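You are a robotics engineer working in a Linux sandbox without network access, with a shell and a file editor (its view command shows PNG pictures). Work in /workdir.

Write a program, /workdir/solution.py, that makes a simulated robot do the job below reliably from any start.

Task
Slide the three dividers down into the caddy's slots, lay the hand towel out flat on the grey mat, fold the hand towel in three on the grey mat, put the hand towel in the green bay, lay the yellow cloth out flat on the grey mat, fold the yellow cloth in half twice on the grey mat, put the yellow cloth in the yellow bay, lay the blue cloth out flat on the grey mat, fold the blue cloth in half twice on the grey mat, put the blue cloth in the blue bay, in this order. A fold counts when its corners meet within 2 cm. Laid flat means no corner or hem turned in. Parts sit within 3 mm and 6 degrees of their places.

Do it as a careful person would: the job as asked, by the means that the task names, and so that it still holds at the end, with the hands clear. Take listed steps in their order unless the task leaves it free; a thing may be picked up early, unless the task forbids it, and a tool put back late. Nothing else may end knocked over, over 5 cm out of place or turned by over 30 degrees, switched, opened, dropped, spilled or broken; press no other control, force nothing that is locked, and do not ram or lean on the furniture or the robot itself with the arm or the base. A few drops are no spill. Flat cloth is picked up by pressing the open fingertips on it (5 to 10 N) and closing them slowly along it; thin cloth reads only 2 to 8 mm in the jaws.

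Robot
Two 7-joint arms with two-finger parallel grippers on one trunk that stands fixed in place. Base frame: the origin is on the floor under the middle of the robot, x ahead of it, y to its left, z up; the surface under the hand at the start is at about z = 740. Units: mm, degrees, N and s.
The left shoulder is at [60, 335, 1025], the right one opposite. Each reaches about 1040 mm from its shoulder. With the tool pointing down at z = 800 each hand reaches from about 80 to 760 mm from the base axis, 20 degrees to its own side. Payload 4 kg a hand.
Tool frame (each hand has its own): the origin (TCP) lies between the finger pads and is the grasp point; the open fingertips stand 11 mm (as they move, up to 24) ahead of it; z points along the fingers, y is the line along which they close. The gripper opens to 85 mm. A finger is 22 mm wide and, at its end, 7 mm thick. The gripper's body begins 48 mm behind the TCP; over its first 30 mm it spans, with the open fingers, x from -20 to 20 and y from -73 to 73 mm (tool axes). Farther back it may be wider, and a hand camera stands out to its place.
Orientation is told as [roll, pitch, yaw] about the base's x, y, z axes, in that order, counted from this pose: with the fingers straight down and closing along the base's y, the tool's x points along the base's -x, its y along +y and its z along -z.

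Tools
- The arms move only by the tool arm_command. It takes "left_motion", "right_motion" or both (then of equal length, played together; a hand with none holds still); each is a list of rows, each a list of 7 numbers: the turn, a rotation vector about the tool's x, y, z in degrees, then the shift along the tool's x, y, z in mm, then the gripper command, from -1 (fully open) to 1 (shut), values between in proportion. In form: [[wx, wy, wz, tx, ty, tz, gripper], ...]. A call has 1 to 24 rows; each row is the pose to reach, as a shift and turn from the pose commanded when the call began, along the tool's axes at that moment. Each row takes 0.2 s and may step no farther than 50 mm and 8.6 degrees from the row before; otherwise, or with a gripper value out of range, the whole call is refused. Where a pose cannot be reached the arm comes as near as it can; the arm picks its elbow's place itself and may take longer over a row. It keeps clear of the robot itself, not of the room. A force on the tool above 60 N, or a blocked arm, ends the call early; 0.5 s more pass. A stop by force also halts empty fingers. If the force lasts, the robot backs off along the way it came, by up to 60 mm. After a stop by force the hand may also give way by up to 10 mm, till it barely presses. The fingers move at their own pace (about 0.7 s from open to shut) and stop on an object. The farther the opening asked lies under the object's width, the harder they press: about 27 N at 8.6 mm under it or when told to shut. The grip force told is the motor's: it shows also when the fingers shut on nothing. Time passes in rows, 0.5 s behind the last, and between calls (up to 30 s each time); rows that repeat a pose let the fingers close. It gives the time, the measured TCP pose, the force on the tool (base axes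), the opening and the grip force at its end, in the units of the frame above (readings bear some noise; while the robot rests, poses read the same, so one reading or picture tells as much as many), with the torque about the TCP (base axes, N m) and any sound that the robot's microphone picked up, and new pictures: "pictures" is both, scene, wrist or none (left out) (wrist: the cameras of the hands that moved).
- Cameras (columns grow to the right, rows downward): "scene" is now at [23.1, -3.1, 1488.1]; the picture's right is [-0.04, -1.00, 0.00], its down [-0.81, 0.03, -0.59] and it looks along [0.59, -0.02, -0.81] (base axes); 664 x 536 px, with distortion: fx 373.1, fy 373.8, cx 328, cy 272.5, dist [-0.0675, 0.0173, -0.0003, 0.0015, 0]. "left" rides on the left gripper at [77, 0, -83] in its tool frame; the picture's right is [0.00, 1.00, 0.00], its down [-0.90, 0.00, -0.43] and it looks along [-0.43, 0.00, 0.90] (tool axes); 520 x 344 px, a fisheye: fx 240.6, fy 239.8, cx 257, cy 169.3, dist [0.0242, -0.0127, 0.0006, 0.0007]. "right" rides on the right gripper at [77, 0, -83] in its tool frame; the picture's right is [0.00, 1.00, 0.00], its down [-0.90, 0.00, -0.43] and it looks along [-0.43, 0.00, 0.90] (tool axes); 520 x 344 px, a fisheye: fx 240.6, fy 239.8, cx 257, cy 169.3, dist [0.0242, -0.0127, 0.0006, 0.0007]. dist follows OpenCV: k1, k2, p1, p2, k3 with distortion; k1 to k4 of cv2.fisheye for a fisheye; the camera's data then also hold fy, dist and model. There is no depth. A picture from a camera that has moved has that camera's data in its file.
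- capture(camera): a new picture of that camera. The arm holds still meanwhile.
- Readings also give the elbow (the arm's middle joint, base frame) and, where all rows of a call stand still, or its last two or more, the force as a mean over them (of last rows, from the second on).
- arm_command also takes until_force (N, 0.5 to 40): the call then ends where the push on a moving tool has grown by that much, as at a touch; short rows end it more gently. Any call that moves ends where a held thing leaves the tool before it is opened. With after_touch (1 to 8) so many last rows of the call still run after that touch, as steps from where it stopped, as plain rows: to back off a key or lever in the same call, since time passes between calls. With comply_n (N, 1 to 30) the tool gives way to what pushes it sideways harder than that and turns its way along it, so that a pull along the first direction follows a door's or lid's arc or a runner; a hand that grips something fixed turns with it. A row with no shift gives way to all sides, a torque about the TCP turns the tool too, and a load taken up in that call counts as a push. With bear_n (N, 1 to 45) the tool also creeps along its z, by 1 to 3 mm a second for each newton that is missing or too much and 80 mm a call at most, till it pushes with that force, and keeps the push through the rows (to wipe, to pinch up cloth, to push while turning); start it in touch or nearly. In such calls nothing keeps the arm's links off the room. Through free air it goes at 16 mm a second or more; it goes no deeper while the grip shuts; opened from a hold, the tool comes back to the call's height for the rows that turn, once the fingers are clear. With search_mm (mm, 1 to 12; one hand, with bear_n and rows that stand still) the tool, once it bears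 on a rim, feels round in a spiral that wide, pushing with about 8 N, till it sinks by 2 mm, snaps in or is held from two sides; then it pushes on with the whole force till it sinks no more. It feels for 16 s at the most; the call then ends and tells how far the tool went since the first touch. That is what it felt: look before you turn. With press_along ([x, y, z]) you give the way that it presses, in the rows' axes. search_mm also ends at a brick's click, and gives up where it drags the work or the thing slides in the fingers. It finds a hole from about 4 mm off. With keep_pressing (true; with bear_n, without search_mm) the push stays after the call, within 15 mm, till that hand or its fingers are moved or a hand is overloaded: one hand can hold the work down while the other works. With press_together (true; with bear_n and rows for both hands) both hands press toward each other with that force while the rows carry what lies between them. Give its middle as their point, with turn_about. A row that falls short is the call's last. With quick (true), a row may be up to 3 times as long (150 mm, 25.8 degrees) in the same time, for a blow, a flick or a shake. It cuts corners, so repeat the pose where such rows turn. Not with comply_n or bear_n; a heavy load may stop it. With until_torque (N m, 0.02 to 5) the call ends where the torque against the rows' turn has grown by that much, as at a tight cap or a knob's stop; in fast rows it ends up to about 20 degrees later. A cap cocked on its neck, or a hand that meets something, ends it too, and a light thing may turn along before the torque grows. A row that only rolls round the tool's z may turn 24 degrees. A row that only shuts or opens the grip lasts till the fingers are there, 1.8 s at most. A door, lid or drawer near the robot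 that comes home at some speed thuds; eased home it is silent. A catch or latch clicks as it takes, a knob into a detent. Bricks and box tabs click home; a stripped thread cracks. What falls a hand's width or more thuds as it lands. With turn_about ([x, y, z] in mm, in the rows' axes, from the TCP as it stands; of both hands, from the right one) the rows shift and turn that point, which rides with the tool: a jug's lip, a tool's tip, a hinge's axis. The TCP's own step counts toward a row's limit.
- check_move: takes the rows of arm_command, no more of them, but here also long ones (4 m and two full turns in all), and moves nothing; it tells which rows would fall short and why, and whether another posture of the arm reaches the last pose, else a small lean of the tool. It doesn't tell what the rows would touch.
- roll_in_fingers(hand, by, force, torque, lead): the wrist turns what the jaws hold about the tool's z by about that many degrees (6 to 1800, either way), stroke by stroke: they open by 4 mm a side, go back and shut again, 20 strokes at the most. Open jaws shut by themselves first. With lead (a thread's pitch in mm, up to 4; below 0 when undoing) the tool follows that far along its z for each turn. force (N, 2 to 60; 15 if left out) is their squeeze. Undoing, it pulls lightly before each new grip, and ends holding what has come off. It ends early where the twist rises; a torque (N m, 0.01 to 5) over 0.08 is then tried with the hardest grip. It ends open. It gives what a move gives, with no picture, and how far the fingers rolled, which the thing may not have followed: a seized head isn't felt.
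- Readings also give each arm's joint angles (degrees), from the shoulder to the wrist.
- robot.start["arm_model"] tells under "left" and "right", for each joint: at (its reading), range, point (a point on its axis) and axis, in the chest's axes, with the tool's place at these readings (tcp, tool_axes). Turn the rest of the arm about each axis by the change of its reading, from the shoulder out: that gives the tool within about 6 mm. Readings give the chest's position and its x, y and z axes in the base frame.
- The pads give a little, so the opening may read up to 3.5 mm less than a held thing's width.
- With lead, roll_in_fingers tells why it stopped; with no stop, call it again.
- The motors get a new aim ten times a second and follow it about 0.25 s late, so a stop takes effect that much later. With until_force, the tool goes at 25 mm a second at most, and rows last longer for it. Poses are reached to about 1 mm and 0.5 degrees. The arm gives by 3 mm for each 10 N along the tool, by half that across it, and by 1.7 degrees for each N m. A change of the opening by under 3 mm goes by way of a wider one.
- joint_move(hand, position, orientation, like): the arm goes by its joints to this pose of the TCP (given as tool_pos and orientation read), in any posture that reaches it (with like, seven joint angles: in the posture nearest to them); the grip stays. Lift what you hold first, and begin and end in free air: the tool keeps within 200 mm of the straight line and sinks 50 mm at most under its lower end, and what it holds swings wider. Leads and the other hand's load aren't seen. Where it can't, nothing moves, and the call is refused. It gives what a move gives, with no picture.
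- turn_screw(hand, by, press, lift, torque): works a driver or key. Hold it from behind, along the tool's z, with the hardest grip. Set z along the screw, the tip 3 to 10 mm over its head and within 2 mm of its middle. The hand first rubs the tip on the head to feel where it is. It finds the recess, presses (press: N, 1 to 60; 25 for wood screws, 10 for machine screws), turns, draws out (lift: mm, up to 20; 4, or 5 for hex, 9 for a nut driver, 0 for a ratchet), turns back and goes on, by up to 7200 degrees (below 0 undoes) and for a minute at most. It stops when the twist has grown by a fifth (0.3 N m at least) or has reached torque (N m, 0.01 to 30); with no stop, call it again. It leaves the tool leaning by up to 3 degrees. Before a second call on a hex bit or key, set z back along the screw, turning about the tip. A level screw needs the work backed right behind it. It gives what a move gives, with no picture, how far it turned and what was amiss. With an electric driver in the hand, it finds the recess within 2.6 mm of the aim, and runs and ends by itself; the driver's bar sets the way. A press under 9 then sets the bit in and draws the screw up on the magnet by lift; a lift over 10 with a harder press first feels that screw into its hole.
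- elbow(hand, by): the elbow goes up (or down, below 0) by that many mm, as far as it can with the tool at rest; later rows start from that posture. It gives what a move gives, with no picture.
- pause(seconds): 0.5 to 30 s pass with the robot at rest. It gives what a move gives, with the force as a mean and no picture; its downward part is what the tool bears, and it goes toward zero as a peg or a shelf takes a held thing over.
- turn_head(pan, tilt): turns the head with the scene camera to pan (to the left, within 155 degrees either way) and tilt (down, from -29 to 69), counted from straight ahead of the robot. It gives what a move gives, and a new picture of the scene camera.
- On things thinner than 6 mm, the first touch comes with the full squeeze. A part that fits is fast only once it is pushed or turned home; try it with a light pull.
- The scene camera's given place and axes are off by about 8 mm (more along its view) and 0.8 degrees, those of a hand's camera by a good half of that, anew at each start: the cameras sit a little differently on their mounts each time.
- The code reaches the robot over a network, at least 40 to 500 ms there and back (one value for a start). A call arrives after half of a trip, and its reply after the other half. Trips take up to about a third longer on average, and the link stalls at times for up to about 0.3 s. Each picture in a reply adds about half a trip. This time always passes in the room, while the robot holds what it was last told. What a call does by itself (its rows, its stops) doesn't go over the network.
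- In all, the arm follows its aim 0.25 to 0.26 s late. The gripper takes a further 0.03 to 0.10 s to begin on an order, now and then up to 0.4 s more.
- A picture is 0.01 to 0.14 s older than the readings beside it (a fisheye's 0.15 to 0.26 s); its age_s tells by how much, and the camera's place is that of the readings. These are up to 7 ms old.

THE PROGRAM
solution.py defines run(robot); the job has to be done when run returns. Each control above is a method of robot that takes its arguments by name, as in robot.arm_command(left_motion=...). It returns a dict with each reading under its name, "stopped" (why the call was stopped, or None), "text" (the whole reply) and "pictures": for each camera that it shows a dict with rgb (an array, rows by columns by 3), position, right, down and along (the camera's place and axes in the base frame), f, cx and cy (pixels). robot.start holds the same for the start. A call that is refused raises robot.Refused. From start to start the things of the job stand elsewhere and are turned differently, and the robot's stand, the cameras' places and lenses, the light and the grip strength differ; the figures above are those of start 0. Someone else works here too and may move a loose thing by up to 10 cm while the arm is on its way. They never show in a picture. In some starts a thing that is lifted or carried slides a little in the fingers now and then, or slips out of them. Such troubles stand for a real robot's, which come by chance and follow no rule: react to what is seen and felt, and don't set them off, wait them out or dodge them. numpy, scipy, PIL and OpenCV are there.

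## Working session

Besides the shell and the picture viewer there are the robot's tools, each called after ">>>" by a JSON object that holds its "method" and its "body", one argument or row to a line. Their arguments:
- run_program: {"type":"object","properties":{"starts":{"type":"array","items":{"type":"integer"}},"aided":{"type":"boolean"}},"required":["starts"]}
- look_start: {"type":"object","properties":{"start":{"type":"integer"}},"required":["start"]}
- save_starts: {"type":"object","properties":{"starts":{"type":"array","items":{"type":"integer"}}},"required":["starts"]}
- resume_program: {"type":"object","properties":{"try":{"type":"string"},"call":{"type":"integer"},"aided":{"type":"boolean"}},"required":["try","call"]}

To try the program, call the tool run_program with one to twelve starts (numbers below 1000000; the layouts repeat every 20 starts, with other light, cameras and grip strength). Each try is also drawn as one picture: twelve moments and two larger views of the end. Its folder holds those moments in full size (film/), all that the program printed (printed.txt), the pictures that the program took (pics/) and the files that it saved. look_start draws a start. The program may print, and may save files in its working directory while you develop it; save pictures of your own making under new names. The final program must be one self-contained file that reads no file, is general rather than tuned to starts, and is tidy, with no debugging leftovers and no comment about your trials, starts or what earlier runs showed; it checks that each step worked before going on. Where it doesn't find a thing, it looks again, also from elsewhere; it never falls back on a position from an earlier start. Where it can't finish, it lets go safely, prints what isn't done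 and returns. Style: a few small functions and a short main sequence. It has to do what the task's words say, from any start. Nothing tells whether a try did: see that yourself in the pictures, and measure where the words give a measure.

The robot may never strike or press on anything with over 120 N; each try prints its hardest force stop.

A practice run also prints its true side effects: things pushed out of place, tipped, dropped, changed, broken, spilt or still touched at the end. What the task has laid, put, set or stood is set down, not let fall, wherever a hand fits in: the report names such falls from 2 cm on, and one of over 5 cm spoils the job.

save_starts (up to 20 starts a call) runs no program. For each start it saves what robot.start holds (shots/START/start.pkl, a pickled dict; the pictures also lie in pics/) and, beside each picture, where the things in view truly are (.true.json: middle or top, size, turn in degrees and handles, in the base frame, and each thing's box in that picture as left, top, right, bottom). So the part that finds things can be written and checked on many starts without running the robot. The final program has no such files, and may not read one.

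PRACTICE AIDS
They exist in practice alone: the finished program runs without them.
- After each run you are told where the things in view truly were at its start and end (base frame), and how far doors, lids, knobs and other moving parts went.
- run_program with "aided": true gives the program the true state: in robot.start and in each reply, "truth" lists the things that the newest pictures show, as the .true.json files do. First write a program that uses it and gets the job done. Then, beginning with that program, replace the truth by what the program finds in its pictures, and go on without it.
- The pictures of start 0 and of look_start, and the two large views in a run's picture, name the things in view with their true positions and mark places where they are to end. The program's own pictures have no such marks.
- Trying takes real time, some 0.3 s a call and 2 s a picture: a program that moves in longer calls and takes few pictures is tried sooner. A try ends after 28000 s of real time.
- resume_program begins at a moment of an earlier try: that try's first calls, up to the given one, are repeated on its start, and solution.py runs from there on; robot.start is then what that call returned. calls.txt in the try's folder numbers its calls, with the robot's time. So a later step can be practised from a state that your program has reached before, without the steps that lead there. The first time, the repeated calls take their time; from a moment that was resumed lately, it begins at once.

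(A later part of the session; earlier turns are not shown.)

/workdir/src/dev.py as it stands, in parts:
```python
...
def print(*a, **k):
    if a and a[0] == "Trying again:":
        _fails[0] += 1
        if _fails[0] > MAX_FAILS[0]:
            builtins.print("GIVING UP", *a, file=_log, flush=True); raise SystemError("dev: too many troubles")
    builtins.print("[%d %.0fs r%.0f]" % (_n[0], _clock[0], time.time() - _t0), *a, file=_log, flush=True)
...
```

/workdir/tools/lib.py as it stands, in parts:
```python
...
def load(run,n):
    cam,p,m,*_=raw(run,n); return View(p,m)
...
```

```bash
cd /workdir; for s in 301 302 312; do echo == $s; grep -v "plate_in_plane\|look_at_bar\|seated" runs/017_start$s/log.txt | cut -c1-170 | sed 's/np.float64//g' | head -70; done
```

```text
== 301
[32 94s r300] STATE survey
[94 257s r520] DIVIDERS DONE
[99 268s r531] SEEN yellow after - [150.1 142.7 112.9  80.6] misfit 13.6 share 0.244 at [ 752. -292.]
[105 280s r553] PINCH spread {'right': ([768.0, -264.0, -4.0, -113.0], 5.5)}
[111 301s r596] SEEN yellow after spread [161.3 219.2 186.6 128.5] misfit 24.6 share 0.428 at [398. 362.]
[118 326s r639] PINCH spread {'left': ([467.0, 378.0, -4.0, -149.0], 3.7)}
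[124 340s r667] SEEN yellow after spread [283.  124.3  97.2 188. ] misfit 23.8 share 0.375 at [370. 425.]
[130 353s r688] PINCH spread {'left': ([389.0, 385.0, -4.0, -174.0], 3.4)}
[136 367s r712] SEEN yellow after spread [241.2 149.3 133.6 118.2] misfit 15.6 share 0.385 at [390. 472.]
[142 382s r734] PINCH spread {'left': ([432.0, 497.0, -4.0, -106.0], 2.8)}
[148 398s r782] SEEN yellow after spread [109.3 153.2 306.8 143.9] misfit 26.7 share 0.378 at [410. 412.]
[155 418s r825] PINCH spread {'left': ([393.0, 347.0, -4.0, -284.0], 4.6)}
[161 435s r876] SEEN yellow after spread [111.3 147.2 153.8 257.8] misfit 26.0 share 0.404 at [351. 438.]
[167 449s r896] PINCH spread {'left': ([409.0, 431.0, -4.0, -186.0], 2.9)}
[173 463s r924] SEEN yellow after spread [106.2 132.5 212.5 159.6] misfit 23.6 share 0.331 at [376. 432.]
[179 479s r952] PINCH spread {'left': ([392.0, 369.0, -4.0, -76.0], 2.5)}
[187 498s r997] SEEN yellow after spread [180.3 249.1 240.1 235.5] misfit 22.7 share 0.848 at [425. 399.]
[195 519s r1031] PINCH spread {'right': ([382.0, 286.0, -4.0, -141.0], 2.3), 'left': ([534.0, 419.0, 4.0, 43.0], 2.8)}
[195 519s r1032] CLASH -1 {'right': ([382.0, 286.0, 774.0, -4.0, 7.0, -141.0], [335.0, 151.0, 1060.0, 2.0, 10.0, -135.0]), 'left': ([536.0, 419.0, 773.0, 4.0, 7.0, 43.0],
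[197 524s r1048] CLASH 0 {'right': ([325.0, 144.0, 1057.0, 2.0, 7.0, -135.0], [512.0, 161.0, 774.0, 46.0, 6.0, 0.0]), 'left': ([485.0, 299.0, 1059.0, 2.0, 7.0, 45.0], [29
[203 545s r1095] SEEN yellow after spread [242.9 241.5 241.5 242.6] misfit 9.5 share 0.983 at [400. 267.]
[210 566s r1125] PINCH spread {'right': ([477.0, 171.0, 4.0, 93.0], 2.9), 'left': ([466.0, 374.0, 4.0, 93.0], 2.9)}
[219 592s r1183] SEEN yellow after spread [244.8 242.1 244.4 242.1] misfit 6.6 share 0.993 at [407. 259.]
[226 613s r1213] PINCH spread {'right': ([479.0, 156.0, 4.0, 90.0], 2.6), 'left': ([478.0, 363.0, 4.0, 90.0], 2.6)}
[235 638s r1267] SEEN yellow after spread [243.5 239.8 244.  243.5] misfit 7.9 share 0.987 at [406. 258.]
[242 659s r1297] PINCH spread {'right': ([477.0, 158.0, 4.0, 90.0], 2.4), 'left': ([476.0, 364.0, 4.0, 90.0], 2.9)}
[251 684s r1354] SEEN yellow after spread [245.  240.1 241.9 244. ] misfit 7.6 share 0.988 at [412. 259.]
[258 701s r1384] PINCH spread {'right': ([479.0, 156.0, -4.0, -92.0], 3.2), 'left': ([487.0, 360.0, 4.0, 88.0], 2.4)}
[258 701s r1385] CLASH -5 {'right': ([480.0, 154.0, 771.0, -4.0, 6.0, -92.0], [400.0, 120.0, 1060.0, 2.0, 9.0, -92.0]), 'left': ([488.0, 362.0, 774.0, 4.0, 6.0, 88.0], [4
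[259 704s r1395] CLASH -5 {'right': ([400.0, 120.0, 1058.0, 2.0, 9.0, -92.0], [399.0, 72.0, 1060.0, 0.0, 0.0, -92.0]), 'left': ([411.0, 319.0, 1059.0, 2.0, 9.0, 88.0], [4
[260 706s r1402] CLASH 1 {'right': ([400.0, 111.0, 1059.0, 1.0, 7.0, -92.0], [509.0, 161.0, 774.0, 47.0, 6.0, 0.0]), 'left': ([410.0, 328.0, 1060.0, 2.0, 7.0, 88.0], [300
[266 723s r1440] SEEN yellow after spread [225.5 236.2 221.8 244.6] misfit 4.4 share 0.901 at [406. 249.]
[272 741s r1466] PINCH spread {'left': ([513.0, 309.0, 4.0, 180.0], 2.3), 'right': ([306.0, 311.0, -4.0, -0.0], 3.1)}
[272 741s r1467] CLASH -1 {'left': ([511.0, 311.0, 774.0, 4.0, 6.0, 180.0], [474.0, 289.0, 1060.0, 0.0, 0.0, 225.0]), 'right': ([305.0, 308.0, 770.0, -3.0, 3.0, -0.0], [3
[280 760s r1511] SEEN yellow after spread [203.8 242.8 201.1 238.9] misfit 3.6 share 0.818 at [404. 258.]
[286 777s r1535] PINCH spread {'right': ([298.0, 309.0, -4.0, -359.0], 2.4), 'left': ([502.0, 309.0, 4.0, 177.0], 3.2)}
[286 777s r1536] CLASH 0 {'right': ([298.0, 306.0, 770.0, -4.0, 4.0, 2.0], [337.0, 152.0, 1060.0, 0.0, 0.0, -326.0]), 'left': ([499.0, 311.0, 774.0, 4.0, 4.0, 176.0], [47
[295 799s r1589] SEEN yellow after spread [242.8 233.8 233.9 245.1] misfit 8.2 share 0.955 at [415. 257.]
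[301 813s r1612] PINCH spread {'left': ([353.0, 360.0, 4.0, -94.0], 3.1), 'right': ([338.0, 156.0, 4.0, -94.0], 2.7)}
[310 841s r1671] SEEN yellow after spread [238.9 240.1 245.  239.5] misfit 14.2 share 0.973 at [404. 255.]
[317 858s r1690] PINCH spread {'left': ([336.0, 355.0, 4.0, -91.0], 3.3), 'right': ([331.0, 154.0, 4.0, -91.0], 2.6)}
[319 863s r1702] CLASH -5 {'left': ([408.0, 325.0, 1061.0, -0.0, -0.0, -91.0], [507.0, 163.0, 776.0, -40.0, -1.0, -180.0]), 'right': ([403.0, 115.0, 1060.0, -0.0, 0.0, -9
[326 885s r1734] SEEN yellow after spread [221.5 237.8 222.8 244.5] misfit 5.3 share 0.898 at [406. 249.]
[333 904s r1763] PINCH spread {'left': ([511.0, 310.0, 4.0, -180.0], 3.1), 'right': ([304.0, 309.0, -4.0, -360.0], 4.1)}
[334 906s r1767] CLASH 1 {'left': ([509.0, 312.0, 775.0, 4.0, 5.0, 180.0], [474.0, 289.0, 1060.0, 0.0, 0.0, -135.0]), 'right': ([305.0, 308.0, 770.0, -3.0, 4.0, -0.0], [3
[345 932s r1816] SEEN yellow after spread [177.7 243.1 183.2 240.8] misfit 7.5 share 0.73 at [406. 309.]
[351 951s r1840] PINCH spread {'right': ([304.0, 345.0, -4.0, -354.0], 0.8), 'left': ([499.0, 353.0, 4.0, 175.0], 2.3)}
[351 951s r1841] CLASH 0 {'right': ([304.0, 339.0, 770.0, 1.0, -0.0, 6.0], [340.0, 155.0, 1060.0, 0.0, 0.0, -326.0]), 'left': ([496.0, 353.0, 775.0, 4.0, 10.0, 175.0], [4
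[353 956s r1854] CLASH 1 {'right': ([334.0, 148.0, 1061.0, 0.0, -0.0, 34.0], [307.0, 165.0, 774.0, 45.0, -0.0, -360.0]), 'left': ([477.0, 292.0, 1060.0, -0.0, 0.0, -135.0
[354 960s r1861] STOP stopped in row 8 (right hand): the held thing left the tool; the commanded pose is now the measured one
[354 960s r1861] Trying again: the cloth is not in the fingers
[364 984s r1899] SEEN yellow after spread [225.6 195.  240.6 125.2] misfit 31.0 share 0.531 at [357. 404.]
[370 1004s r1927] PINCH spread {'left': ([363.0, 523.0, -4.0, -92.0], 2.5)}
[376 1019s r1955] SEEN yellow after spread [218.6 213.5 258.  105.1] misfit 40.6 share 0.523 at [385. 413.]
[382 1034s r1975] PINCH spread {'left': ([453.0, 377.0, -4.0, -170.0], 2.0)}
[388 1048s r2000] SEEN yellow after spread [ 94.8 142.3 252.4 123.4] misfit 18.5 share 0.309 at [381. 412.]
[394 1061s r2021] PINCH spread {'left': ([379.0, 329.0, -4.0, -100.0], 14.9)}
[400 1075s r2049] SEEN yellow after spread [175.  197.  236.3 139.6] misfit 45.8 share 0.452 at [422. 428.]
[407 1098s r2079] PINCH spread {'right': ([454.0, 362.0, -4.0, -80.0], 2.0), 'left': ([435.0, 504.0, 4.0, 106.0], 3.7)}
[407 1098s r2080] CLASH 17 {'right': ([455.0, 355.0, 768.0, -4.0, 24.0, -80.0], [406.0, 152.0, 1059.0, 20.0, 3.0, -83.0]), 'left': ([435.0, 511.0, 775.0, 4.0, 16.0, 106.0
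[407 1098s r2080] Trying again: the arms would meet
[413 1109s r2093] SEEN yellow after spread [182.8 178.  216.7 114.9] misfit 38.8 share 0.411 at [401. 422.]
[419 1125s r2114] PINCH spread {'left': ([420.0, 356.0, -4.0, -87.0], 3.4)}
[425 1140s r2144] SEEN yellow after spread [129.8 138.6 145.2 114.2] misfit 23.8 share 0.266 at [442. 447.]
[431 1153s r2164] PINCH spread {'left': ([443.0, 399.0, -4.0, -137.0], 4.0)}
[437 1166s r2191] SEEN yellow after spread [164.8 114.8 181.6 118.7] misfit 22.0 share 0.325 at [433. 470.]
[443 1179s r2210] PINCH spread {'left': ([450.0, 415.0, -4.0, -247.0], 3.3)}
[449 1193s r2240] SEEN yellow after spread [149.7 188.  120.7  75.5] misfit 17.4 share 0.279 at [382. 487.]
[456 1211s r2266] PINCH spread {'left': ([367.0, 523.0, -4.0, -270.0], 3.7)}
[462 1226s r2299] SEEN yellow after spread [125.7 178.3 139.   85.9] misfit 17.0 share 0.28 at [415. 477.]
== 302
[32 90s r260] STATE survey
[94 247s r494] DIVIDERS DONE
[99 258s r506] SEEN blue after - [111.8  95.3 147.2  99.5] misfit 20.6 share 0.207 at [ 700. -145.]
[105 275s r538] PINCH spread {'right': ([711.0, -121.0, 4.0, 111.0], 4.6)}
[112 300s r602] SEEN blue after spread [224.6  80.3 206.7  73.9] misfit 21.2 share 0.266 at [409. 395.]
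[119 315s r624] PINCH spread {'left': ([413.0, 332.0, -4.0, -196.0], 3.1)}
[125 329s r653] SEEN blue after spread [226.5 126.9 229.5 112. ] misfit 28.1 share 0.394 at [385. 418.]
[131 344s r678] PINCH spread {'left': ([378.0, 539.0, -4.0, -90.0], 4.6)}
[139 361s r710] SEEN blue after spread [274.4 168.  153.5  89.5] misfit 32.2 share 0.338 at [353. 415.]
[145 373s r726] PINCH spread {'left': ([370.0, 390.0, -4.0, -174.0], 4.0)}
[151 387s r754] SEEN blue after spread [ 74.8 194.8 239.8 184.6] misfit 22.5 share 0.389 at [396. 455.]
[158 404s r785] PINCH spread {'left': ([437.0, 501.0, 4.0, 66.0], 2.4), 'right': ([340.0, 345.0, -4.0, -126.0], 2.5)}
[158 404s r786] CLASH -2 {'left': ([440.0, 503.0, 774.0, 4.0, 11.0, 66.0], [456.0, 296.0, 1059.0, 8.0, 13.0, 58.0]), 'right': ([339.0, 341.0, 770.0, -4.0, 11.0, -126.0], 
[159 407s r796] CLASH -5 {'left': ([454.0, 296.0, 1062.0, 8.0, 13.0, 58.0], [483.0, 346.0, 1060.0, 0.0, 0.0, 58.0]), 'right': ([354.0, 144.0, 1060.0, 7.0, 13.0, -122.0], 
[160 409s r805] CLASH 0 {'left': ([461.0, 305.0, 1060.0, 6.0, 10.0, 58.0], [306.0, 157.0, 775.0, -39.0, 15.0, 180.0]), 'right': ([350.0, 135.0, 1060.0, 6.0, 10.0, -122.0]
[166 430s r862] SEEN blue after spread [207.9  44.  198.5 355.1] misfit 24.5 share 0.462 at [353. 216.]
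[173 449s r898] PINCH spread {'right': ([312.0, 182.0, -4.0, -193.0], 4.8), 'left': ([489.0, 184.0, 4.0, 19.0], 2.7)}
[173 449s r898] CLASH 2 {'right': ([307.0, 180.0, 773.0, -4.0, 9.0, 167.0], [340.0, 161.0, 1059.0, 10.0, 13.0, -135.0]), 'left': ([495.0, 183.0, 773.0, 4.0, 12.0, 19.0], 
[174 453s r908] CLASH -2 {'right': ([341.0, 162.0, 1060.0, 10.0, 13.0, -135.0], [300.0, 115.0, 1060.0, 0.0, 0.0, -135.0]), 'left': ([469.0, 279.0, 1060.0, 10.0, 13.0, 45.
[175 455s r917] CLASH 1 {'right': ([326.0, 146.0, 1061.0, 6.0, 9.0, -135.0], [508.0, 151.0, 773.0, 47.0, 7.0, 0.0]), 'left': ([484.0, 294.0, 1059.0, 7.0, 8.0, 45.0], [301
[183 477s r962] SEEN blue after spread [140.2 115.3 200.5 353.5] misfit 28.0 share 0.479 at [475. 203.]
[189 490s r988] PINCH spread {'left': ([518.0, 178.0, -4.0, -175.0], 3.7)}
[195 503s r1027] SEEN blue after spread [166.6 125.6 108.4 221.3] misfit 24.9 share 0.364 at [415. 444.]
[201 517s r1059] PINCH spread {'left': ([422.0, 513.0, -4.0, -309.0], 2.9)}
[207 534s r1104] SEEN blue after spread [264.7 162.1  91.1 139.3] misfit 28.9 share 0.347 at [430. 441.]
[213 550s r1136] PINCH spread {'right': ([401.0, 341.0, 4.0, -106.0], 2.4), 'left': ([477.0, 465.0, -4.0, -137.0], 4.2)}
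[213 550s r1136] CLASH -4 {'right': ([399.0, 339.0, 769.0, 4.0, 6.0, -106.0], [369.0, 165.0, 1060.0, 5.0, -4.0, -121.0]), 'left': ([479.0, 465.0, 775.0, -4.0, -5.0, -137.
[214 554s r1152] CLASH -5 {'right': ([367.0, 168.0, 1061.0, 5.0, -4.0, -122.0], [328.0, 93.0, 1060.0, 0.0, 0.0, -121.0]), 'left': ([443.0, 282.0, 1059.0, -4.0, -14.0, -12
[215 556s r1162] CLASH -4 {'right': ([359.0, 149.0, 1061.0, 4.0, -3.0, -121.0], [322.0, 156.0, 774.0, -44.0, 2.0, -180.0]), 'left': ([452.0, 296.0, 1060.0, -2.0, -10.0, -
[223 579s r1217] SEEN blue after spread [145.8 108.8 144.3 242. ] misfit 25.3 share 0.358 at [442. 196.]
[230 598s r1256] PINCH spread {'left': ([508.0, 234.0, 4.0, -163.0], 2.6), 'right': ([349.0, 138.0, -4.0, -331.0], 3.2)}
[232 602s r1273] CLASH 1 {'left': ([477.0, 293.0, 1060.0, 0.0, -0.0, -135.0], [504.0, 155.0, 774.0, -45.0, 0.0, -180.0]), 'right': ([332.0, 149.0, 1060.0, -0.0, -0.0, 35.
[238 617s r1311] SEEN blue after spread [186.1 264.8 228.7 168.3] misfit 29.4 share 0.498 at [437. 205.]
[244 634s r1340] PINCH spread {'right': ([470.0, 147.0, -4.0, -99.0], 3.5), 'left': ([480.0, 344.0, 4.0, 86.0], 2.7)}
[244 634s r1341] CLASH -4 {'right': ([470.0, 145.0, 771.0, -4.0, 8.0, -100.0], [399.0, 124.0, 1060.0, 2.0, 11.0, -93.0]), 'left': ([482.0, 347.0, 773.0, 4.0, 8.0, 86.0], 
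[246 638s r1356] CLASH 2 {'right': ([399.0, 112.0, 1060.0, 2.0, 9.0, -92.0], [506.0, 155.0, 773.0, 47.0, 7.0, 0.0]), 'left': ([412.0, 324.0, 1059.0, 2.0, 9.0, 87.0], [302
[252 655s r1394] SEEN blue after spread [244.5 180.8 237.7 180.9] misfit 5.1 share 0.733 at [440. 236.]
[258 670s r1424] PINCH spread {'left': ([407.0, 339.0, 4.0, -96.0], 2.7), 'right': ([393.0, 130.0, 4.0, -93.0], 2.9)}
[260 674s r1442] CLASH -5 {'left': ([412.0, 326.0, 1060.0, 0.0, 0.0, -94.0], [507.0, 151.0, 774.0, -45.0, 0.0, -180.0]), 'right': ([399.0, 114.0, 1060.0, 0.0, -0.0, -94.0
[268 697s r1482] SEEN blue after spread [174.4 245.4 192.9 222.3] misfit 17.9 share 0.716 at [419. 225.]
[274 717s r1514] PINCH spread {'left': ([511.0, 278.0, 4.0, 179.0], 2.9), 'right': ([356.0, 264.0, -4.0, -335.0], 3.0)}
[275 718s r1520] CLASH 9 {'left': ([512.0, 278.0, 772.0, 4.0, 0.0, 179.0], [454.0, 271.0, 1060.0, 4.0, 3.0, 225.0]), 'right': ([356.0, 265.0, 770.0, -4.0, 0.0, 25.0], [35
[275 718s r1520] Trying again: the arms would meet
[281 730s r1540] SEEN blue after spread [163.7 252.2 178.9 217.2] misfit 19.7 share 0.664 at [419. 208.]
[289 751s r1571] PINCH spread {'left': ([520.0, 180.0, 4.0, 3.0], 6.2), 'right': ([307.0, 171.0, -4.0, -180.0], 7.9)}
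[289 751s r1572] CLASH -1 {'left': ([521.0, 177.0, 772.0, 4.0, 3.0, 3.0], [479.0, 293.0, 1060.0, 2.0, 7.0, 45.0]), 'right': ([305.0, 169.0, 772.0, -4.0, 5.0, 180.0], [331
[291 757s r1591] CLASH 1 {'left': ([486.0, 301.0, 1061.0, 1.0, 5.0, 45.0], [295.0, 152.0, 774.0, -44.0, 5.0, 180.0]), 'right': ([323.0, 141.0, 1061.0, 1.0, 5.0, -135.0], 
[297 777s r1652] SEEN blue after spread [180.4 249.1 178.3 231.4] misfit 8.5 share 0.721 at [406. 199.]
[304 802s r1693] PINCH spread {'right': ([305.0, 240.0, -4.0, -1.0], 2.7), 'left': ([489.0, 232.0, 4.0, 158.0], 2.1)}
[304 802s r1694] CLASH 1 {'right': ([305.0, 241.0, 770.0, -4.0, 2.0, -1.0], [344.0, 159.0, 1060.0, 0.0, 0.0, 34.0]), 'left': ([490.0, 233.0, 774.0, 4.0, 1.0, 158.0], [466
[312 822s r1731] SEEN blue after spread [241.8 237.7 239.2 245.9] misfit 5.2 share 0.977 at [403. 256.]
[319 843s r1763] PINCH F1 {'left': ([509.0, 258.0, 0.0, -179.0], 2.6), 'right': ([298.0, 253.0, 0.0, 1.0], 2.8)}
[324 855s r1788] SEEN blue after F1 [120.9 244.2 121.4 242.3] misfit 4.0 share 0.496 at [406. 183.]
[330 870s r1811] STOP stopped in row 13 (left hand): the held thing left the tool; the commanded pose is now the measured one
[332 873s r1818] PINCH F2 mid {'left': ([406.0, 183.0, 0.0, -90.0], 2.9)}
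[337 885s r1842] SEEN blue after F2 mid [124.8 116.1 116.  133.4] misfit 10.9 share 0.253 at [394. 164.]
[349 904s r1867] PINCH spread {'left': ([405.0, 156.0, -4.0, -102.0], 1.8)}
[355 919s r1894] SEEN blue after spread [169.2 151.4 139.6 167.8] misfit 30.3 share 0.401 at [414. 434.]
[361 931s r1912] PINCH spread {'left': ([419.0, 383.0, -4.0, -218.0], 3.0)}
[367 945s r1936] SEEN blue after spread [283.9 122.7 194.7 155. ] misfit 22.7 share 0.529 at [407. 404.]
[373 962s r1959] PINCH spread {'left': ([462.0, 473.0, -4.0, -117.0], 2.5), 'right': ([366.0, 299.0, 4.0, -116.0], 2.6)}
[375 967s r1977] CLASH 3 {'left': ([460.0, 319.0, 1059.0, 0.0, 0.0, -119.0], [516.0, 151.0, 774.0, -45.0, 0.0, -180.0]), 'right': ([349.0, 119.0, 1060.0, -0.0, -0.0, -119
[383 990s r2016] SEEN blue after spread [ 48.  240.6 132.9 272.9] misfit 71.6 share 0.321 at [412. 187.]
[389 1006s r2039] PINCH spread {'left': ([350.0, 189.0, -4.0, -303.0], 2.9)}
[395 1022s r2074] SEEN blue after spread [224.2  90.4 172.2 111.2] misfit 27.8 share 0.284 at [418. 419.]
[401 1037s r2100] PINCH spread {'left': ([420.0, 334.0, -4.0, -264.0], 4.7)}
[407 1052s r2130] SEEN blue after spread [197.4 112.1 187.5  67.6] misfit 21.9 share 0.289 at [398. 422.]
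[413 1067s r2150] PINCH spread {'left': ([390.0, 501.0, -4.0, -76.0], 2.5)}
[419 1083s r2184] SEEN blue after spread [189.8 102.3 206.  108. ] misfit 17.9 share 0.293 at [384. 423.]
[425 1094s r2201] PINCH spread {'left': ([384.0, 345.0, -4.0, -209.0], 2.3)}
== 312
[32 97s r300] STATE survey
[94 266s r520] DIVIDERS DONE
[99 279s r533] SEEN green after - [175.2 181.7 137.9 287.3] misfit 28.9 share 0.401 at [724.  56.]
[105 301s r572] PINCH spread {'right': ([775.0, -34.0, -4.0, -104.0], 3.9), 'left': ([658.0, 161.0, -4.0, -55.0], 4.5)}
[112 327s r636] SEEN green after spread [171.8 206.7 400.4 197.2] misfit 24.0 share 0.571 at [431. 308.]
[112 327s r645] ROUTE 17 [[338.0, 316.0, 994.0, 0.0, 10.0, 180.0], [339.0, -200.0, 1000.0, -0.0, 0.0, -30.0]] {'left': [518.0, 488.0, 827.0, 4.0, 0.0, -157.0], 'right': [
[120 356s r674] PINCH spread {'right': ([375.0, 350.0, -4.0, -321.0], 7.0), 'left': ([530.0, 460.0, 4.0, -157.0], 3.8)}
[123 364s r695] CLASH -1 {'right': ([331.0, 145.0, 1138.0, 0.0, -0.0, 35.0], [305.0, 151.0, 774.0, 45.0, 0.0, -360.0]), 'left': ([478.0, 292.0, 1137.0, 0.0, 0.0, -135.0],
[129 380s r724] SEEN green after spread [341.2 237.7 344.5 247.9] misfit 3.7 share 0.985 at [396. 294.]
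[136 396s r748] PINCH F3 {'right': ([289.0, 239.0, 0.0, -1.0], 4.0), 'left': ([500.0, 234.0, 0.0, 179.0], 4.0)}
[136 396s r751] CLASH -5 {'right': ([290.0, 239.0, 772.0, 0.0, 2.0, -1.0], [299.0, 151.0, 785.0, 30.0, 0.0, 0.0]), 'left': ([499.0, 234.0, 775.0, 0.0, 1.0, 178.0], [511.0
[142 414s r814] SEEN green after F3 [104.8 250.7 104.9 258.9] misfit 6.5 share 0.319 at [407. 200.]
[150 432s r853] PINCH spread {'left': ([325.0, 196.0, -4.0, -323.0], 8.5)}
[157 451s r911] SEEN green after spread [173.3 162.4 241.  122.7] misfit 21.5 share 0.32 at [363. 468.]
[163 467s r948] PINCH spread {'left': ([421.0, 571.0, -4.0, -135.0], 7.8), 'right': ([353.0, 391.0, -4.0, -115.0], 6.1)}
[175 500s r1050] SEEN green after spread [264.5 239.8 169.  239.6] misfit 12.2 share 0.607 at [416. 240.]
[182 518s r1094] PINCH spread {'right': ([304.0, 193.0, 4.0, -6.0], 6.3), 'left': ([512.0, 170.0, -4.0, -189.0], 5.0)}
[182 518s r1095] CLASH 1 {'right': ([304.0, 192.0, 777.0, 4.0, -0.0, -6.0], [335.0, 150.0, 1138.0, 0.0, 0.0, 34.0]), 'left': ([512.0, 167.0, 782.0, -4.0, 0.0, 171.0], [47
[184 524s r1116] CLASH 1 {'right': ([330.0, 144.0, 1138.0, 0.0, -0.0, 35.0], [301.0, 151.0, 774.0, 45.0, 0.0, 0.0]), 'left': ([481.0, 296.0, 1138.0, 0.0, 0.0, -135.0], [5
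[190 539s r1167] SEEN green after spread [284.4 248.5 253.4 244.5] misfit 8.3 share 0.782 at [407. 273.]
[196 557s r1202] PINCH spread {'left': ([491.0, 386.0, -4.0, -95.0], 4.6), 'right': ([481.0, 142.0, -4.0, -72.0], 8.4)}
[206 590s r1294] SEEN green after spread [247.7 256.  239.7 261.5] misfit 5.0 share 0.747 at [413. 245.]
[213 610s r1336] PINCH spread {'left': ([497.0, 343.0, -4.0, -90.0], 4.5), 'right': ([487.0, 144.0, -4.0, -104.0], 5.8)}
[223 640s r1415] SEEN green after spread [344.7 242.9 344.8 246.3] misfit 5.0 share 0.997 at [406. 296.]
[230 658s r1450] PINCH F3 {'right': ([299.0, 239.0, 0.0, -0.0], 4.2), 'left': ([513.0, 237.0, 0.0, 180.0], 4.2)}
[236 677s r1504] SEEN green after F3 [104.1 251.8 104.8 262.1] misfit 6.7 share 0.319 at [403. 201.]
[244 693s r1534] PINCH spread {'left': ([318.0, 203.0, -4.0, -217.0], 4.2)}
[250 707s r1570] SEEN green after spread [190.1 168.7 184.5 170.3] misfit 38.3 share 0.336 at [415. 446.]
[256 725s r1610] PINCH spread {'left': ([463.0, 429.0, -4.0, -161.0], 3.1)}
[262 742s r1653] SEEN green after spread [209.4 183.1 306.1  84.6] misfit 38.4 share 0.337 at [403. 393.]
[269 763s r1692] PINCH spread {'right': ([378.0, 352.0, 4.0, -93.0], 4.7), 'left': ([367.0, 534.0, -4.0, -77.0], 5.9)}
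[272 772s r1719] CLASH -5 {'right': ([411.0, 118.0, 1137.0, 1.0, 2.0, -87.0], [306.0, 146.0, 774.0, -45.0, 0.0, -180.0]), 'left': ([399.0, 323.0, 1139.0, -0.0, -1.0, -87.
[280 800s r1775] SEEN green after spread [249.2 266.2 229.3 217.6] misfit 32.6 share 0.675 at [396. 195.]
[286 816s r1802] PINCH spread {'left': ([338.0, 307.0, 4.0, -100.0], 5.0), 'right': ([319.0, 103.0, 4.0, -93.0], 4.6)}
[296 848s r1862] SEEN green after spread [308.2 241.7 307.3 247.6] misfit 3.6 share 0.891 at [412. 280.]
[303 866s r1886] PINCH spread {'right': ([308.0, 178.0, 4.0, -2.0], 5.6), 'left': ([511.0, 173.0, -4.0, -182.0], 5.8)}
[303 866s r1886] CLASH 3 {'right': ([308.0, 176.0, 774.0, 4.0, 0.0, -2.0], [337.0, 152.0, 1138.0, 0.0, 0.0, 34.0]), 'left': ([512.0, 171.0, 774.0, -4.0, 0.0, 178.0], [473
[305 872s r1903] CLASH 0 {'right': ([331.0, 146.0, 1139.0, 0.0, -0.0, 35.0], [303.0, 151.0, 774.0, 45.0, 0.0, 0.0]), 'left': ([480.0, 296.0, 1138.0, 0.0, -0.0, -135.0], [
[311 890s r1939] SEEN green after spread [299.3 245.4 334.3 246.7] misfit 9.2 share 0.917 at [405. 288.]
[318 907s r1964] PINCH spread {'right': ([309.0, 195.0, 4.0, -9.0], 5.0), 'left': ([514.0, 163.0, -4.0, -189.0], 4.9)}
[318 907s r1964] CLASH 0 {'right': ([309.0, 193.0, 774.0, 4.0, -0.0, -9.0], [336.0, 151.0, 1138.0, 0.0, 0.0, 34.0]), 'left': ([513.0, 161.0, 774.0, -4.0, 0.0, 171.0], [47
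[320 914s r1983] CLASH 1 {'right': ([331.0, 147.0, 1138.0, 0.0, 0.0, 35.0], [303.0, 150.0, 774.0, 47.0, 1.0, 0.0]), 'left': ([481.0, 295.0, 1139.0, -0.0, -0.0, -135.0], [
[329 935s r2028] SEEN green after spread [299.2 248.2 354.8 244.9] misfit 14.2 share 0.945 at [381. 291.]
[336 952s r2056] PINCH spread {'right': ([301.0, 188.0, 4.0, -5.0], 5.5), 'left': ([510.0, 170.0, -4.0, -185.0], 6.4)}
[336 952s r2057] CLASH 0 {'right': ([300.0, 186.0, 773.0, 4.0, 0.0, -5.0], [335.0, 150.0, 1138.0, 0.0, 0.0, 34.0]), 'left': ([510.0, 167.0, 774.0, -4.0, 0.0, 175.0], [475
[346 977s r2121] SEEN green after spread [341.6 240.4 346.2 246.2] misfit 3.7 share 0.989 at [375. 277.]
[353 999s r2154] PINCH F3 {'right': ([283.0, 198.0, 0.0, -348.0], 5.3), 'left': ([490.0, 242.0, 0.0, -168.0], 3.9)}
[353 999s r2158] CLASH -3 {'right': ([281.0, 197.0, 774.0, -0.0, 0.0, 12.0], [299.0, 151.0, 785.0, 30.0, 0.0, -360.0]), 'left': ([492.0, 242.0, 776.0, 0.0, -0.0, -168.0],
[359 1017s r2197] SEEN green after F3 [103.5 246.8 109.9 263.3] misfit 6.6 share 0.322 at [405. 199.]
[367 1035s r2224] PINCH spread {'left': ([318.0, 198.0, -4.0, -323.0], 7.4)}
[374 1054s r2264] SEEN green after spread [315.3 138.8 162.7 167.2] misfit 26.0 share 0.367 at [377. 441.]
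[380 1070s r2291] PINCH spread {'right': ([285.0, 369.0, 4.0, 25.0], 6.2), 'left': ([445.0, 469.0, -4.0, -149.0], 6.0)}
[380 1070s r2291] CLASH -4 {'right': ([284.0, 367.0, 774.0, 4.0, -1.0, 25.0], [342.0, 157.0, 1138.0, 0.0, -0.0, 34.0]), 'left': ([444.0, 467.0, 777.0, -4.0, 6.0, -149.0],
[382 1076s r2306] CLASH 1 {'right': ([334.0, 149.0, 1139.0, 0.0, -0.0, 35.0], [307.0, 146.0, 774.0, 45.0, 0.0, 0.0]), 'left': ([478.0, 292.0, 1138.0, -0.0, -0.0, -135.0],
[388 1092s r2335] SEEN green after spread [345.2 243.3 345.5 247.4] misfit 4.5 share 1.001 at [406. 287.]
[395 1115s r2367] PINCH F3 {'right': ([299.0, 227.0, 0.0, -359.0], 4.1), 'left': ([514.0, 231.0, 0.0, -179.0], 5.8)}
[401 1132s r2409] SEEN green after F3 [108.5 254.3 107.4 257.4] misfit 3.7 share 0.329 at [406. 206.]
[409 1148s r2439] PINCH spread {'right': ([486.0, 209.0, -4.0, -43.0], 7.7)}
[416 1173s r2498] SEEN green after spread [230.3 127.7 203.9  89. ] misfit 23.4 share 0.274 at [432. 365.]
[423 1192s r2527] PINCH spread {'right': ([473.0, 287.0, 4.0, -43.0], 4.9), 'left': ([387.0, 459.0, 4.0, -55.0], 6.9)}
[430 1217s r2583] SEEN green after spread [248.  247.2 225.3 127.1] misfit 19.8 share 0.424 at [436. 277.]
[437 1235s r2605] PINCH spread {'left': ([356.0, 247.0, -4.0, -315.0], 7.9)}
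[442 1252s r2641] time up
```

```bash
cd /workdir && cat > tools/seq.py <<'E'
import sys,re,glob
run=sys.argv[1]
for d in sorted(glob.glob('/workdir/runs/%s_start*'%run)):
    out=[]; col=None
    for l in open(d+'/log.txt'):
        t=re.match(r'\[(\d+) (\d+)s',l)
        if not t: continue
        if 'DIVIDERS' in l: out.append('DIV%s@%s'%('' if 'DONE' in l else 'FAIL',t[2]))
        m=re.search(r'SEEN (\w+) after (.*?) \[(.*?)\] misfit ([\d.]+) share ([\d.]+)',l)
        if m:
            if m[1]!=col: col=m[1]; out.append('\n   %s@%s'%(col,t[2]))
            sh=float(m[5]); s=[float(x) for x in m[3].split()]
            out.append('%d'%round(100*sh)+('/%.0f'%float(m[4]) if sh>0.95 else '')+('[%.0f %.0f %.0f %.0f/%.0f]'%(*s,float(m[4])) if m[2][0]=='F' else ''))
        m=re.search(r'PINCH (.*?) \{(.*)',l)
        if m: out.append(('.' if m[2].count(':')==1 else ':') if m[1]=='spread' else '<%s>'%m[1])
        if 'Trying again' in l: out.append('!'+l.split('again: ')[1].strip().replace('the ','').replace(' ','_')[:18])
        if 'STOWED' in l: out.append('STOWED@'+t[2])
    print(d[-3:],' '.join(out).replace(' . ','.').replace(' : ',':'))
E
python3 tools/seq.py 017
```

```text
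301 DIV@257 
   yellow@268 24.43.38.38.38.40.33.85:98/10:99/7:99/8:99/8:90:82:96/8:97/14:90:73:!cloth_is_not_in_fi 53.52.31.45:!arms_would_meet 41.27.32.28.28 .
302 DIV@247 
   blue@258 21.27.39.34.39:46:48.36.35:36:50:73:72:!arms_would_meet 66:72:98/5 <F1> 50[121 244 121 242/4] <F2 mid> 25[125 116 116 133/11].40.53:32.28.29.29.41.53:93:97/3 <F1> 50[121 244 121 242/4] <F2 roll34> 30[124 116 127 183/10] .
303 DIV@291 
   green@304 40:!arms_are_in_each_o 40:!arms_are_in_each_o 40:!arms_are_in_each_o 40.56:99/5 <F3> 32[103 250 107 258/8].53:82:90:83:!arms_would_meet 63:100/5 <F3> 32[107 249 104 265/5].38.52.44:65:100/5 <F3> 32[103 252 108 261/4].45.57:90:100/4 <F3> 33[104 251 108 266/4].!cloth_is_not_in_fi 16 .
304 !no_divider_is_to_b !no_divider_is_to_b DIV@398 
   yellow@411 24.34:42:87:96/19:98/7:98/3 <F1> 50[121 244 122 244/3] <F2 roll44> 25[120 118 118 126/4] <S lean flip> STOWED@804 
   blue@818 21.38.30.20.36:36.46.40.!cloth_is_not_in_fi 40:!a_hand_was_stopped 54:94 :
305 DIV@277 
   blue@289 21.34:65:83:98/5 <F1> 49[121 244 121 238/7] <F2 two> 24[124 118 115 123/6] <S brush flip> STOWED@613 
   green@635 40:58:99/5 <F3> 33[100 257 114 254/5].55:99/4 <F3> 33[115 254 102 257/6].57:100/5 <F3> 32[105 246 106 262/5].52:96/10:94:90:88 :
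306 DIV@276 
   green@290 40:50:58:44:!arms_would_meet 47:98/6 <F3> 32[104 251 110 261/7].46:67:73:77:77:75:100/4 <F3> 32[100 251 110 263/5].53.61:101/4 <F3> 32[107 248 103 264/4].47:67:66:99/4 <F3> 33[102 256 113 252/4] <S towel> STOWED@1343
307 !divider_is_not_in_ !divider_is_not_in_ !no_divider_is_to_b !no_divider_is_to_b !no_divider_is_to_b !no_divider_is_to_b !no_divider_is_to_b !no_divider_is_to_b !no_divider_is_to_b !no_divider_is_to_b !no_divider_is_to_b !no_divider_is_to_b !no_divider_is_to_b !no_divider_is_to_b DIVFAIL@1144 DIV@1144 
   yellow@1157 24.38:45 .
308 DIV@256 
   blue@267 21.45:!cloth_is_not_in_fi 41:69:98/2 <F1> 50[121 244 122 240/3] <F2 roll44> 24[119 117 120 120/4] <S brush nat> STOWED@526 
   green@544 40:56:88:91:100/5 <F3> 36[121 249 119 259/6].49:48:57:100/5 <F3> 32[109 254 104 258/7].44:64:86:87:101/5 <F3> 33[104 257 113 256/4] <S towel> STOWED@1282
309 DIV@274 
   green@287 40:56:98/6 <F3> 32[99 246 112 262/7].56:!arms_would_meet 41:52:79:100/4 <F3> 32[104 252 105 260/5].39.54:55:99/6:100/4 <F3> 32[105 256 109 255/4] <S towel> STOWED@969 
   yellow@988 24.40.54:51:!arms_are_in_each_o 50:94:!cloth_is_not_in_fi 90 :
310 DIV@293 
   yellow@307 24.28.74:97/4 <F1> 50[120 246 122 241/2] <F2 roll44> 24[121 118 118 120/3] <S brush nat> STOWED@553 
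   blue@573 20.40.42:61 :
311 DIV@258 
   blue@269 21.29:43:98/4 <F1> 49[120 245 120 244/6] <F2 roll34> 25[124 117 117 132/9].43:67:!cloth_is_not_in_fi 64:!cloth_is_not_in_fi 62:!cloth_is_not_in_fi 54:95:!cloth_is_not_in_fi 39.46:93:66:64:97/6 <F1> 50[121 246 121 243/3] <F2 two> 25[122 120 119 124/5] <S lean nat> STOWED@1080 
   green@1093 40:53:99/4 <F3> 32[102 248 109 256/8] .
312 DIV@266 
   green@279 40:57:98/4 <F3> 32[105 251 105 259/6].32:61:78:75:100/5 <F3> 32[104 252 105 262/7].34.34:68:89:92:94:99/4 <F3> 32[104 247 110 263/7].37:100/4 <F3> 33[108 254 107 257/4].27:42 .
```

```bash
cd /workdir && cat tools/om.py tools/sel.py; grep -h "after F3" runs/017_start3*/log.txt | wc -l; ls runs/017_start303/o | tr '\n' ' '
```

```text
import sys, cv2, numpy as np, glob
# usage: om.py run scale starts... -> rows of o/*.png per start
run, sc = sys.argv[1], float(sys.argv[2]); rows=[]
cols=int(1800/(440*sc))
for s in sys.argv[3:]:
    s,_,rng=s.partition(':'); lo,hi=map(int,rng.split('-')) if rng else (0,99999)
    ims=[cv2.resize(cv2.resize(cv2.imread(f),(440,440)),None,fx=sc,fy=sc,interpolation=cv2.INTER_AREA) for f in sorted(glob.glob('/workdir/runs/%s_start%s/o/*.png'%(run,s))) if lo<=int(f.split('/')[-1][:4])<=hi]
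    for i in range(0,len(ims),cols): part=ims[i:i+cols]; rows.append(np.hstack(part+[part[0]*0]*(cols-len(part))))
cv2.imwrite('/workdir/view/m.png',np.vstack(rows))
import sys, cv2, numpy as np, glob, re
# sel.py run scale cols regex [after] starts... : o/ pictures drawn at log lines that match, plus the next one(s)
run, sc, cols, rx, after = sys.argv[1], float(sys.argv[2]), int(sys.argv[3]), sys.argv[4], int(sys.argv[5]); ims=[]
for s in sys.argv[6:]:
    d='/workdir/runs/%s_start%s'%(run,s); have=sorted(int(f[-8:-4]) for f in glob.glob(d+'/o/*.png')); want=set()
    for l in open(d+'/log.txt'):
        if re.search(rx,l):
            n=int(l[1:].split()[0]); want|=set([h for h in have if h>=n][:after+1])
    ims+=[cv2.resize(cv2.imread(d+'/o/%04d.png'%n),None,fx=sc,fy=sc,interpolation=cv2.INTER_AREA) for n in sorted(want)]
ims+=[ims[0]*0]*(-len(ims)%cols)
cv2.imwrite('/workdir/view/m.png',np.vstack([np.hstack(ims[i:i+cols]) for i in range(0,len(ims),cols)]))
22
0110.png 0115.png 0120.png 0125.png 0137.png 0153.png 0166.png 0168.png 0180.png 0196.png 0213.png 0231.png 0249.png 0262.png 0275.png 0277.png 0289.png 0301.png 0313.png 0331.png 0346.png 0359.png 0361.png 0376.png 0389.png 0406.png 0419.png 0432.png 0434.png 0446.png 
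```

```bash
cd /workdir && python3 tools/sel.py 017 0.68 6 "after F3" 1 303 305 306 308
```

```text
(no output)
```

View /workdir/view/m.png

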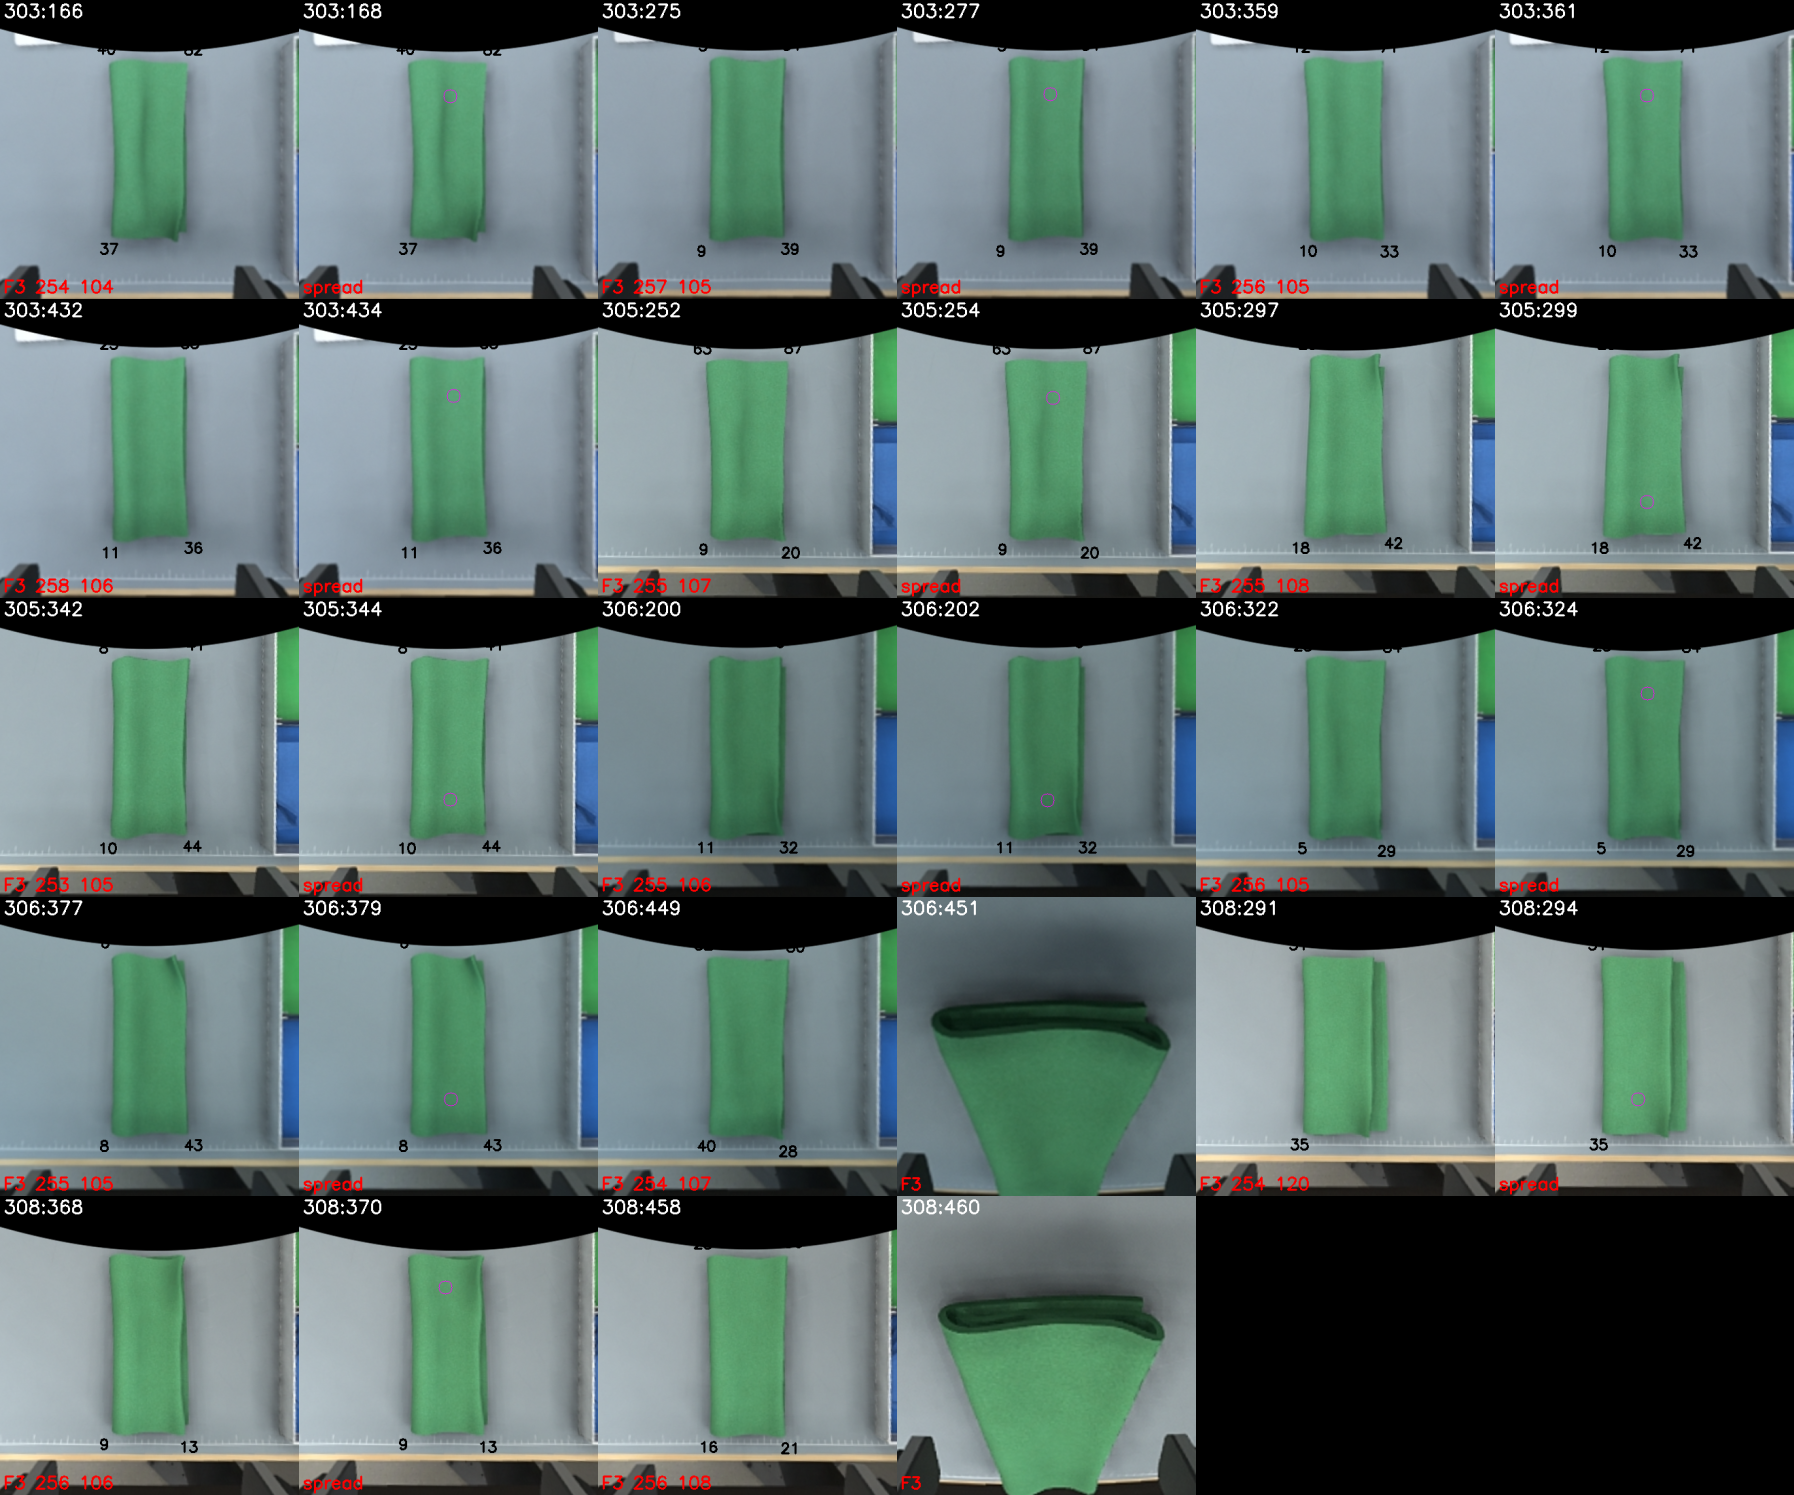

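```bash
cd /workdir && cat tools/lib.py tools/pm.py; python3 - <<'E'
import pickle,cv2,numpy as np,re,glob
ims=[]
for d in sorted(glob.glob('/workdir/runs/017_start3*')):
    for l in open(d+'/log.txt'):
        if 'after F3' in l:
            n=int(l[1:].split()[0])
            ns=sorted(int(f[-8:-4]) for f in glob.glob(d+'/v/*.pkl')); k=[m for m in ns if m>n][0]
            p=pickle.load(open(d+'/v/%04d.pkl'%k,'rb'))[1]
            im=cv2.resize(p['rgb'][100:190,165:355,::-1],None,fx=3.1,fy=3.1,interpolation=cv2.INTER_CUBIC)
            im=np.uint8(np.clip((im/255.)**0.6*270,0,255))
            cv2.putText(im,'%s:%d %s'%(d[-3:],k,re.search(r'F3 (\[.*?\])',l)[1]),(5,20),0,0.6,(0,0,255),2); ims.append(im)
ims=ims[:18]; ims+=[ims[0]*0]*(-len(ims)%3)
cv2.imwrite('/workdir/view/m.png',np.vstack([np.hstack(ims[i:i+3]) for i in range(0,len(ims),3)]))
E
```

```text
import glob, pickle, os
for f in ['base','vision','rig','caddy','dividers','sight','cloth']:
    if os.path.exists(f'/workdir/src/{f}.py'): exec(open(f'/workdir/src/{f}.py').read())
np.set_printoptions(suppress=True,precision=1,linewidth=200)
def rundir(r): return '/workdir/runs/'+r if '_' in r else glob.glob('/workdir/runs/'+r+'*')[0]
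def raw(run,n): return pickle.load(open(rundir(run)+'/v/%04d.pkl'%n,'rb'))
def load(run,n):
    cam,p,m,*_=raw(run,n); return View(p,m)
def numbers(run): return sorted(int(f[-8:-4]) for f in glob.glob(rundir(run)+'/v/*.pkl'))
def room_of(run):
    d, mounts, seats, opening = pickle.load(open(rundir(run)+'/state_survey.pkl','rb'))
    room = Room(None); room.__dict__.update(d); return room
import sys, cv2, numpy as np, pickle, glob
# usage: pm.py cols scale crop|- run:n,n,a-b ...   -> view/m.png   (run like 010_207)
cols, sc, crop = int(sys.argv[1]), float(sys.argv[2]), sys.argv[3]
ims=[]
for spec in sys.argv[4:]:
    r,ns=spec.split(':'); a,b=r.split('_'); run=glob.glob('/workdir/runs/%s_start%s*'%(a,b))[0]
    have=sorted(int(f[-8:-4]) for f in glob.glob(run+'/v/*.pkl')); want=[]
    for s in ns.split(','):
        if '-' in s: lo,hi=map(int,s.split('-')); want+=[n for n in have if lo<=n<=hi]
        else: want.append(int(s))
    for n in want:
        cam,p,*_=pickle.load(open(run+'/v/%04d.pkl'%n,'rb'))
        im=p['rgb'][:,:,::-1]
        if cam=='scene': im=im[60:404,0:520]
        if crop!='-': x0,y0,x1,y1=map(int,crop.split(',')); im=im[y0:y1,x0:x1]
        im=cv2.resize(im,None,fx=sc,fy=sc,interpolation=cv2.INTER_CUBIC if sc>1 else cv2.INTER_AREA).copy()
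        cv2.putText(im,'%s:%d %s'%(b,n,cam[0]),(4,14),0,0.5,(0,0,255),1); ims.append(im)
H,W=ims[0].shape[:2]; rows=(len(ims)+cols-1)//cols
M=np.zeros((H*rows,W*cols,3),np.uint8)
for k,i in enumerate(ims): M[(k//cols)*H:(k//cols+1)*H,(k%cols)*W:(k%cols+1)*W]=i
cv2.imwrite('/workdir/view/m.png',M)
```

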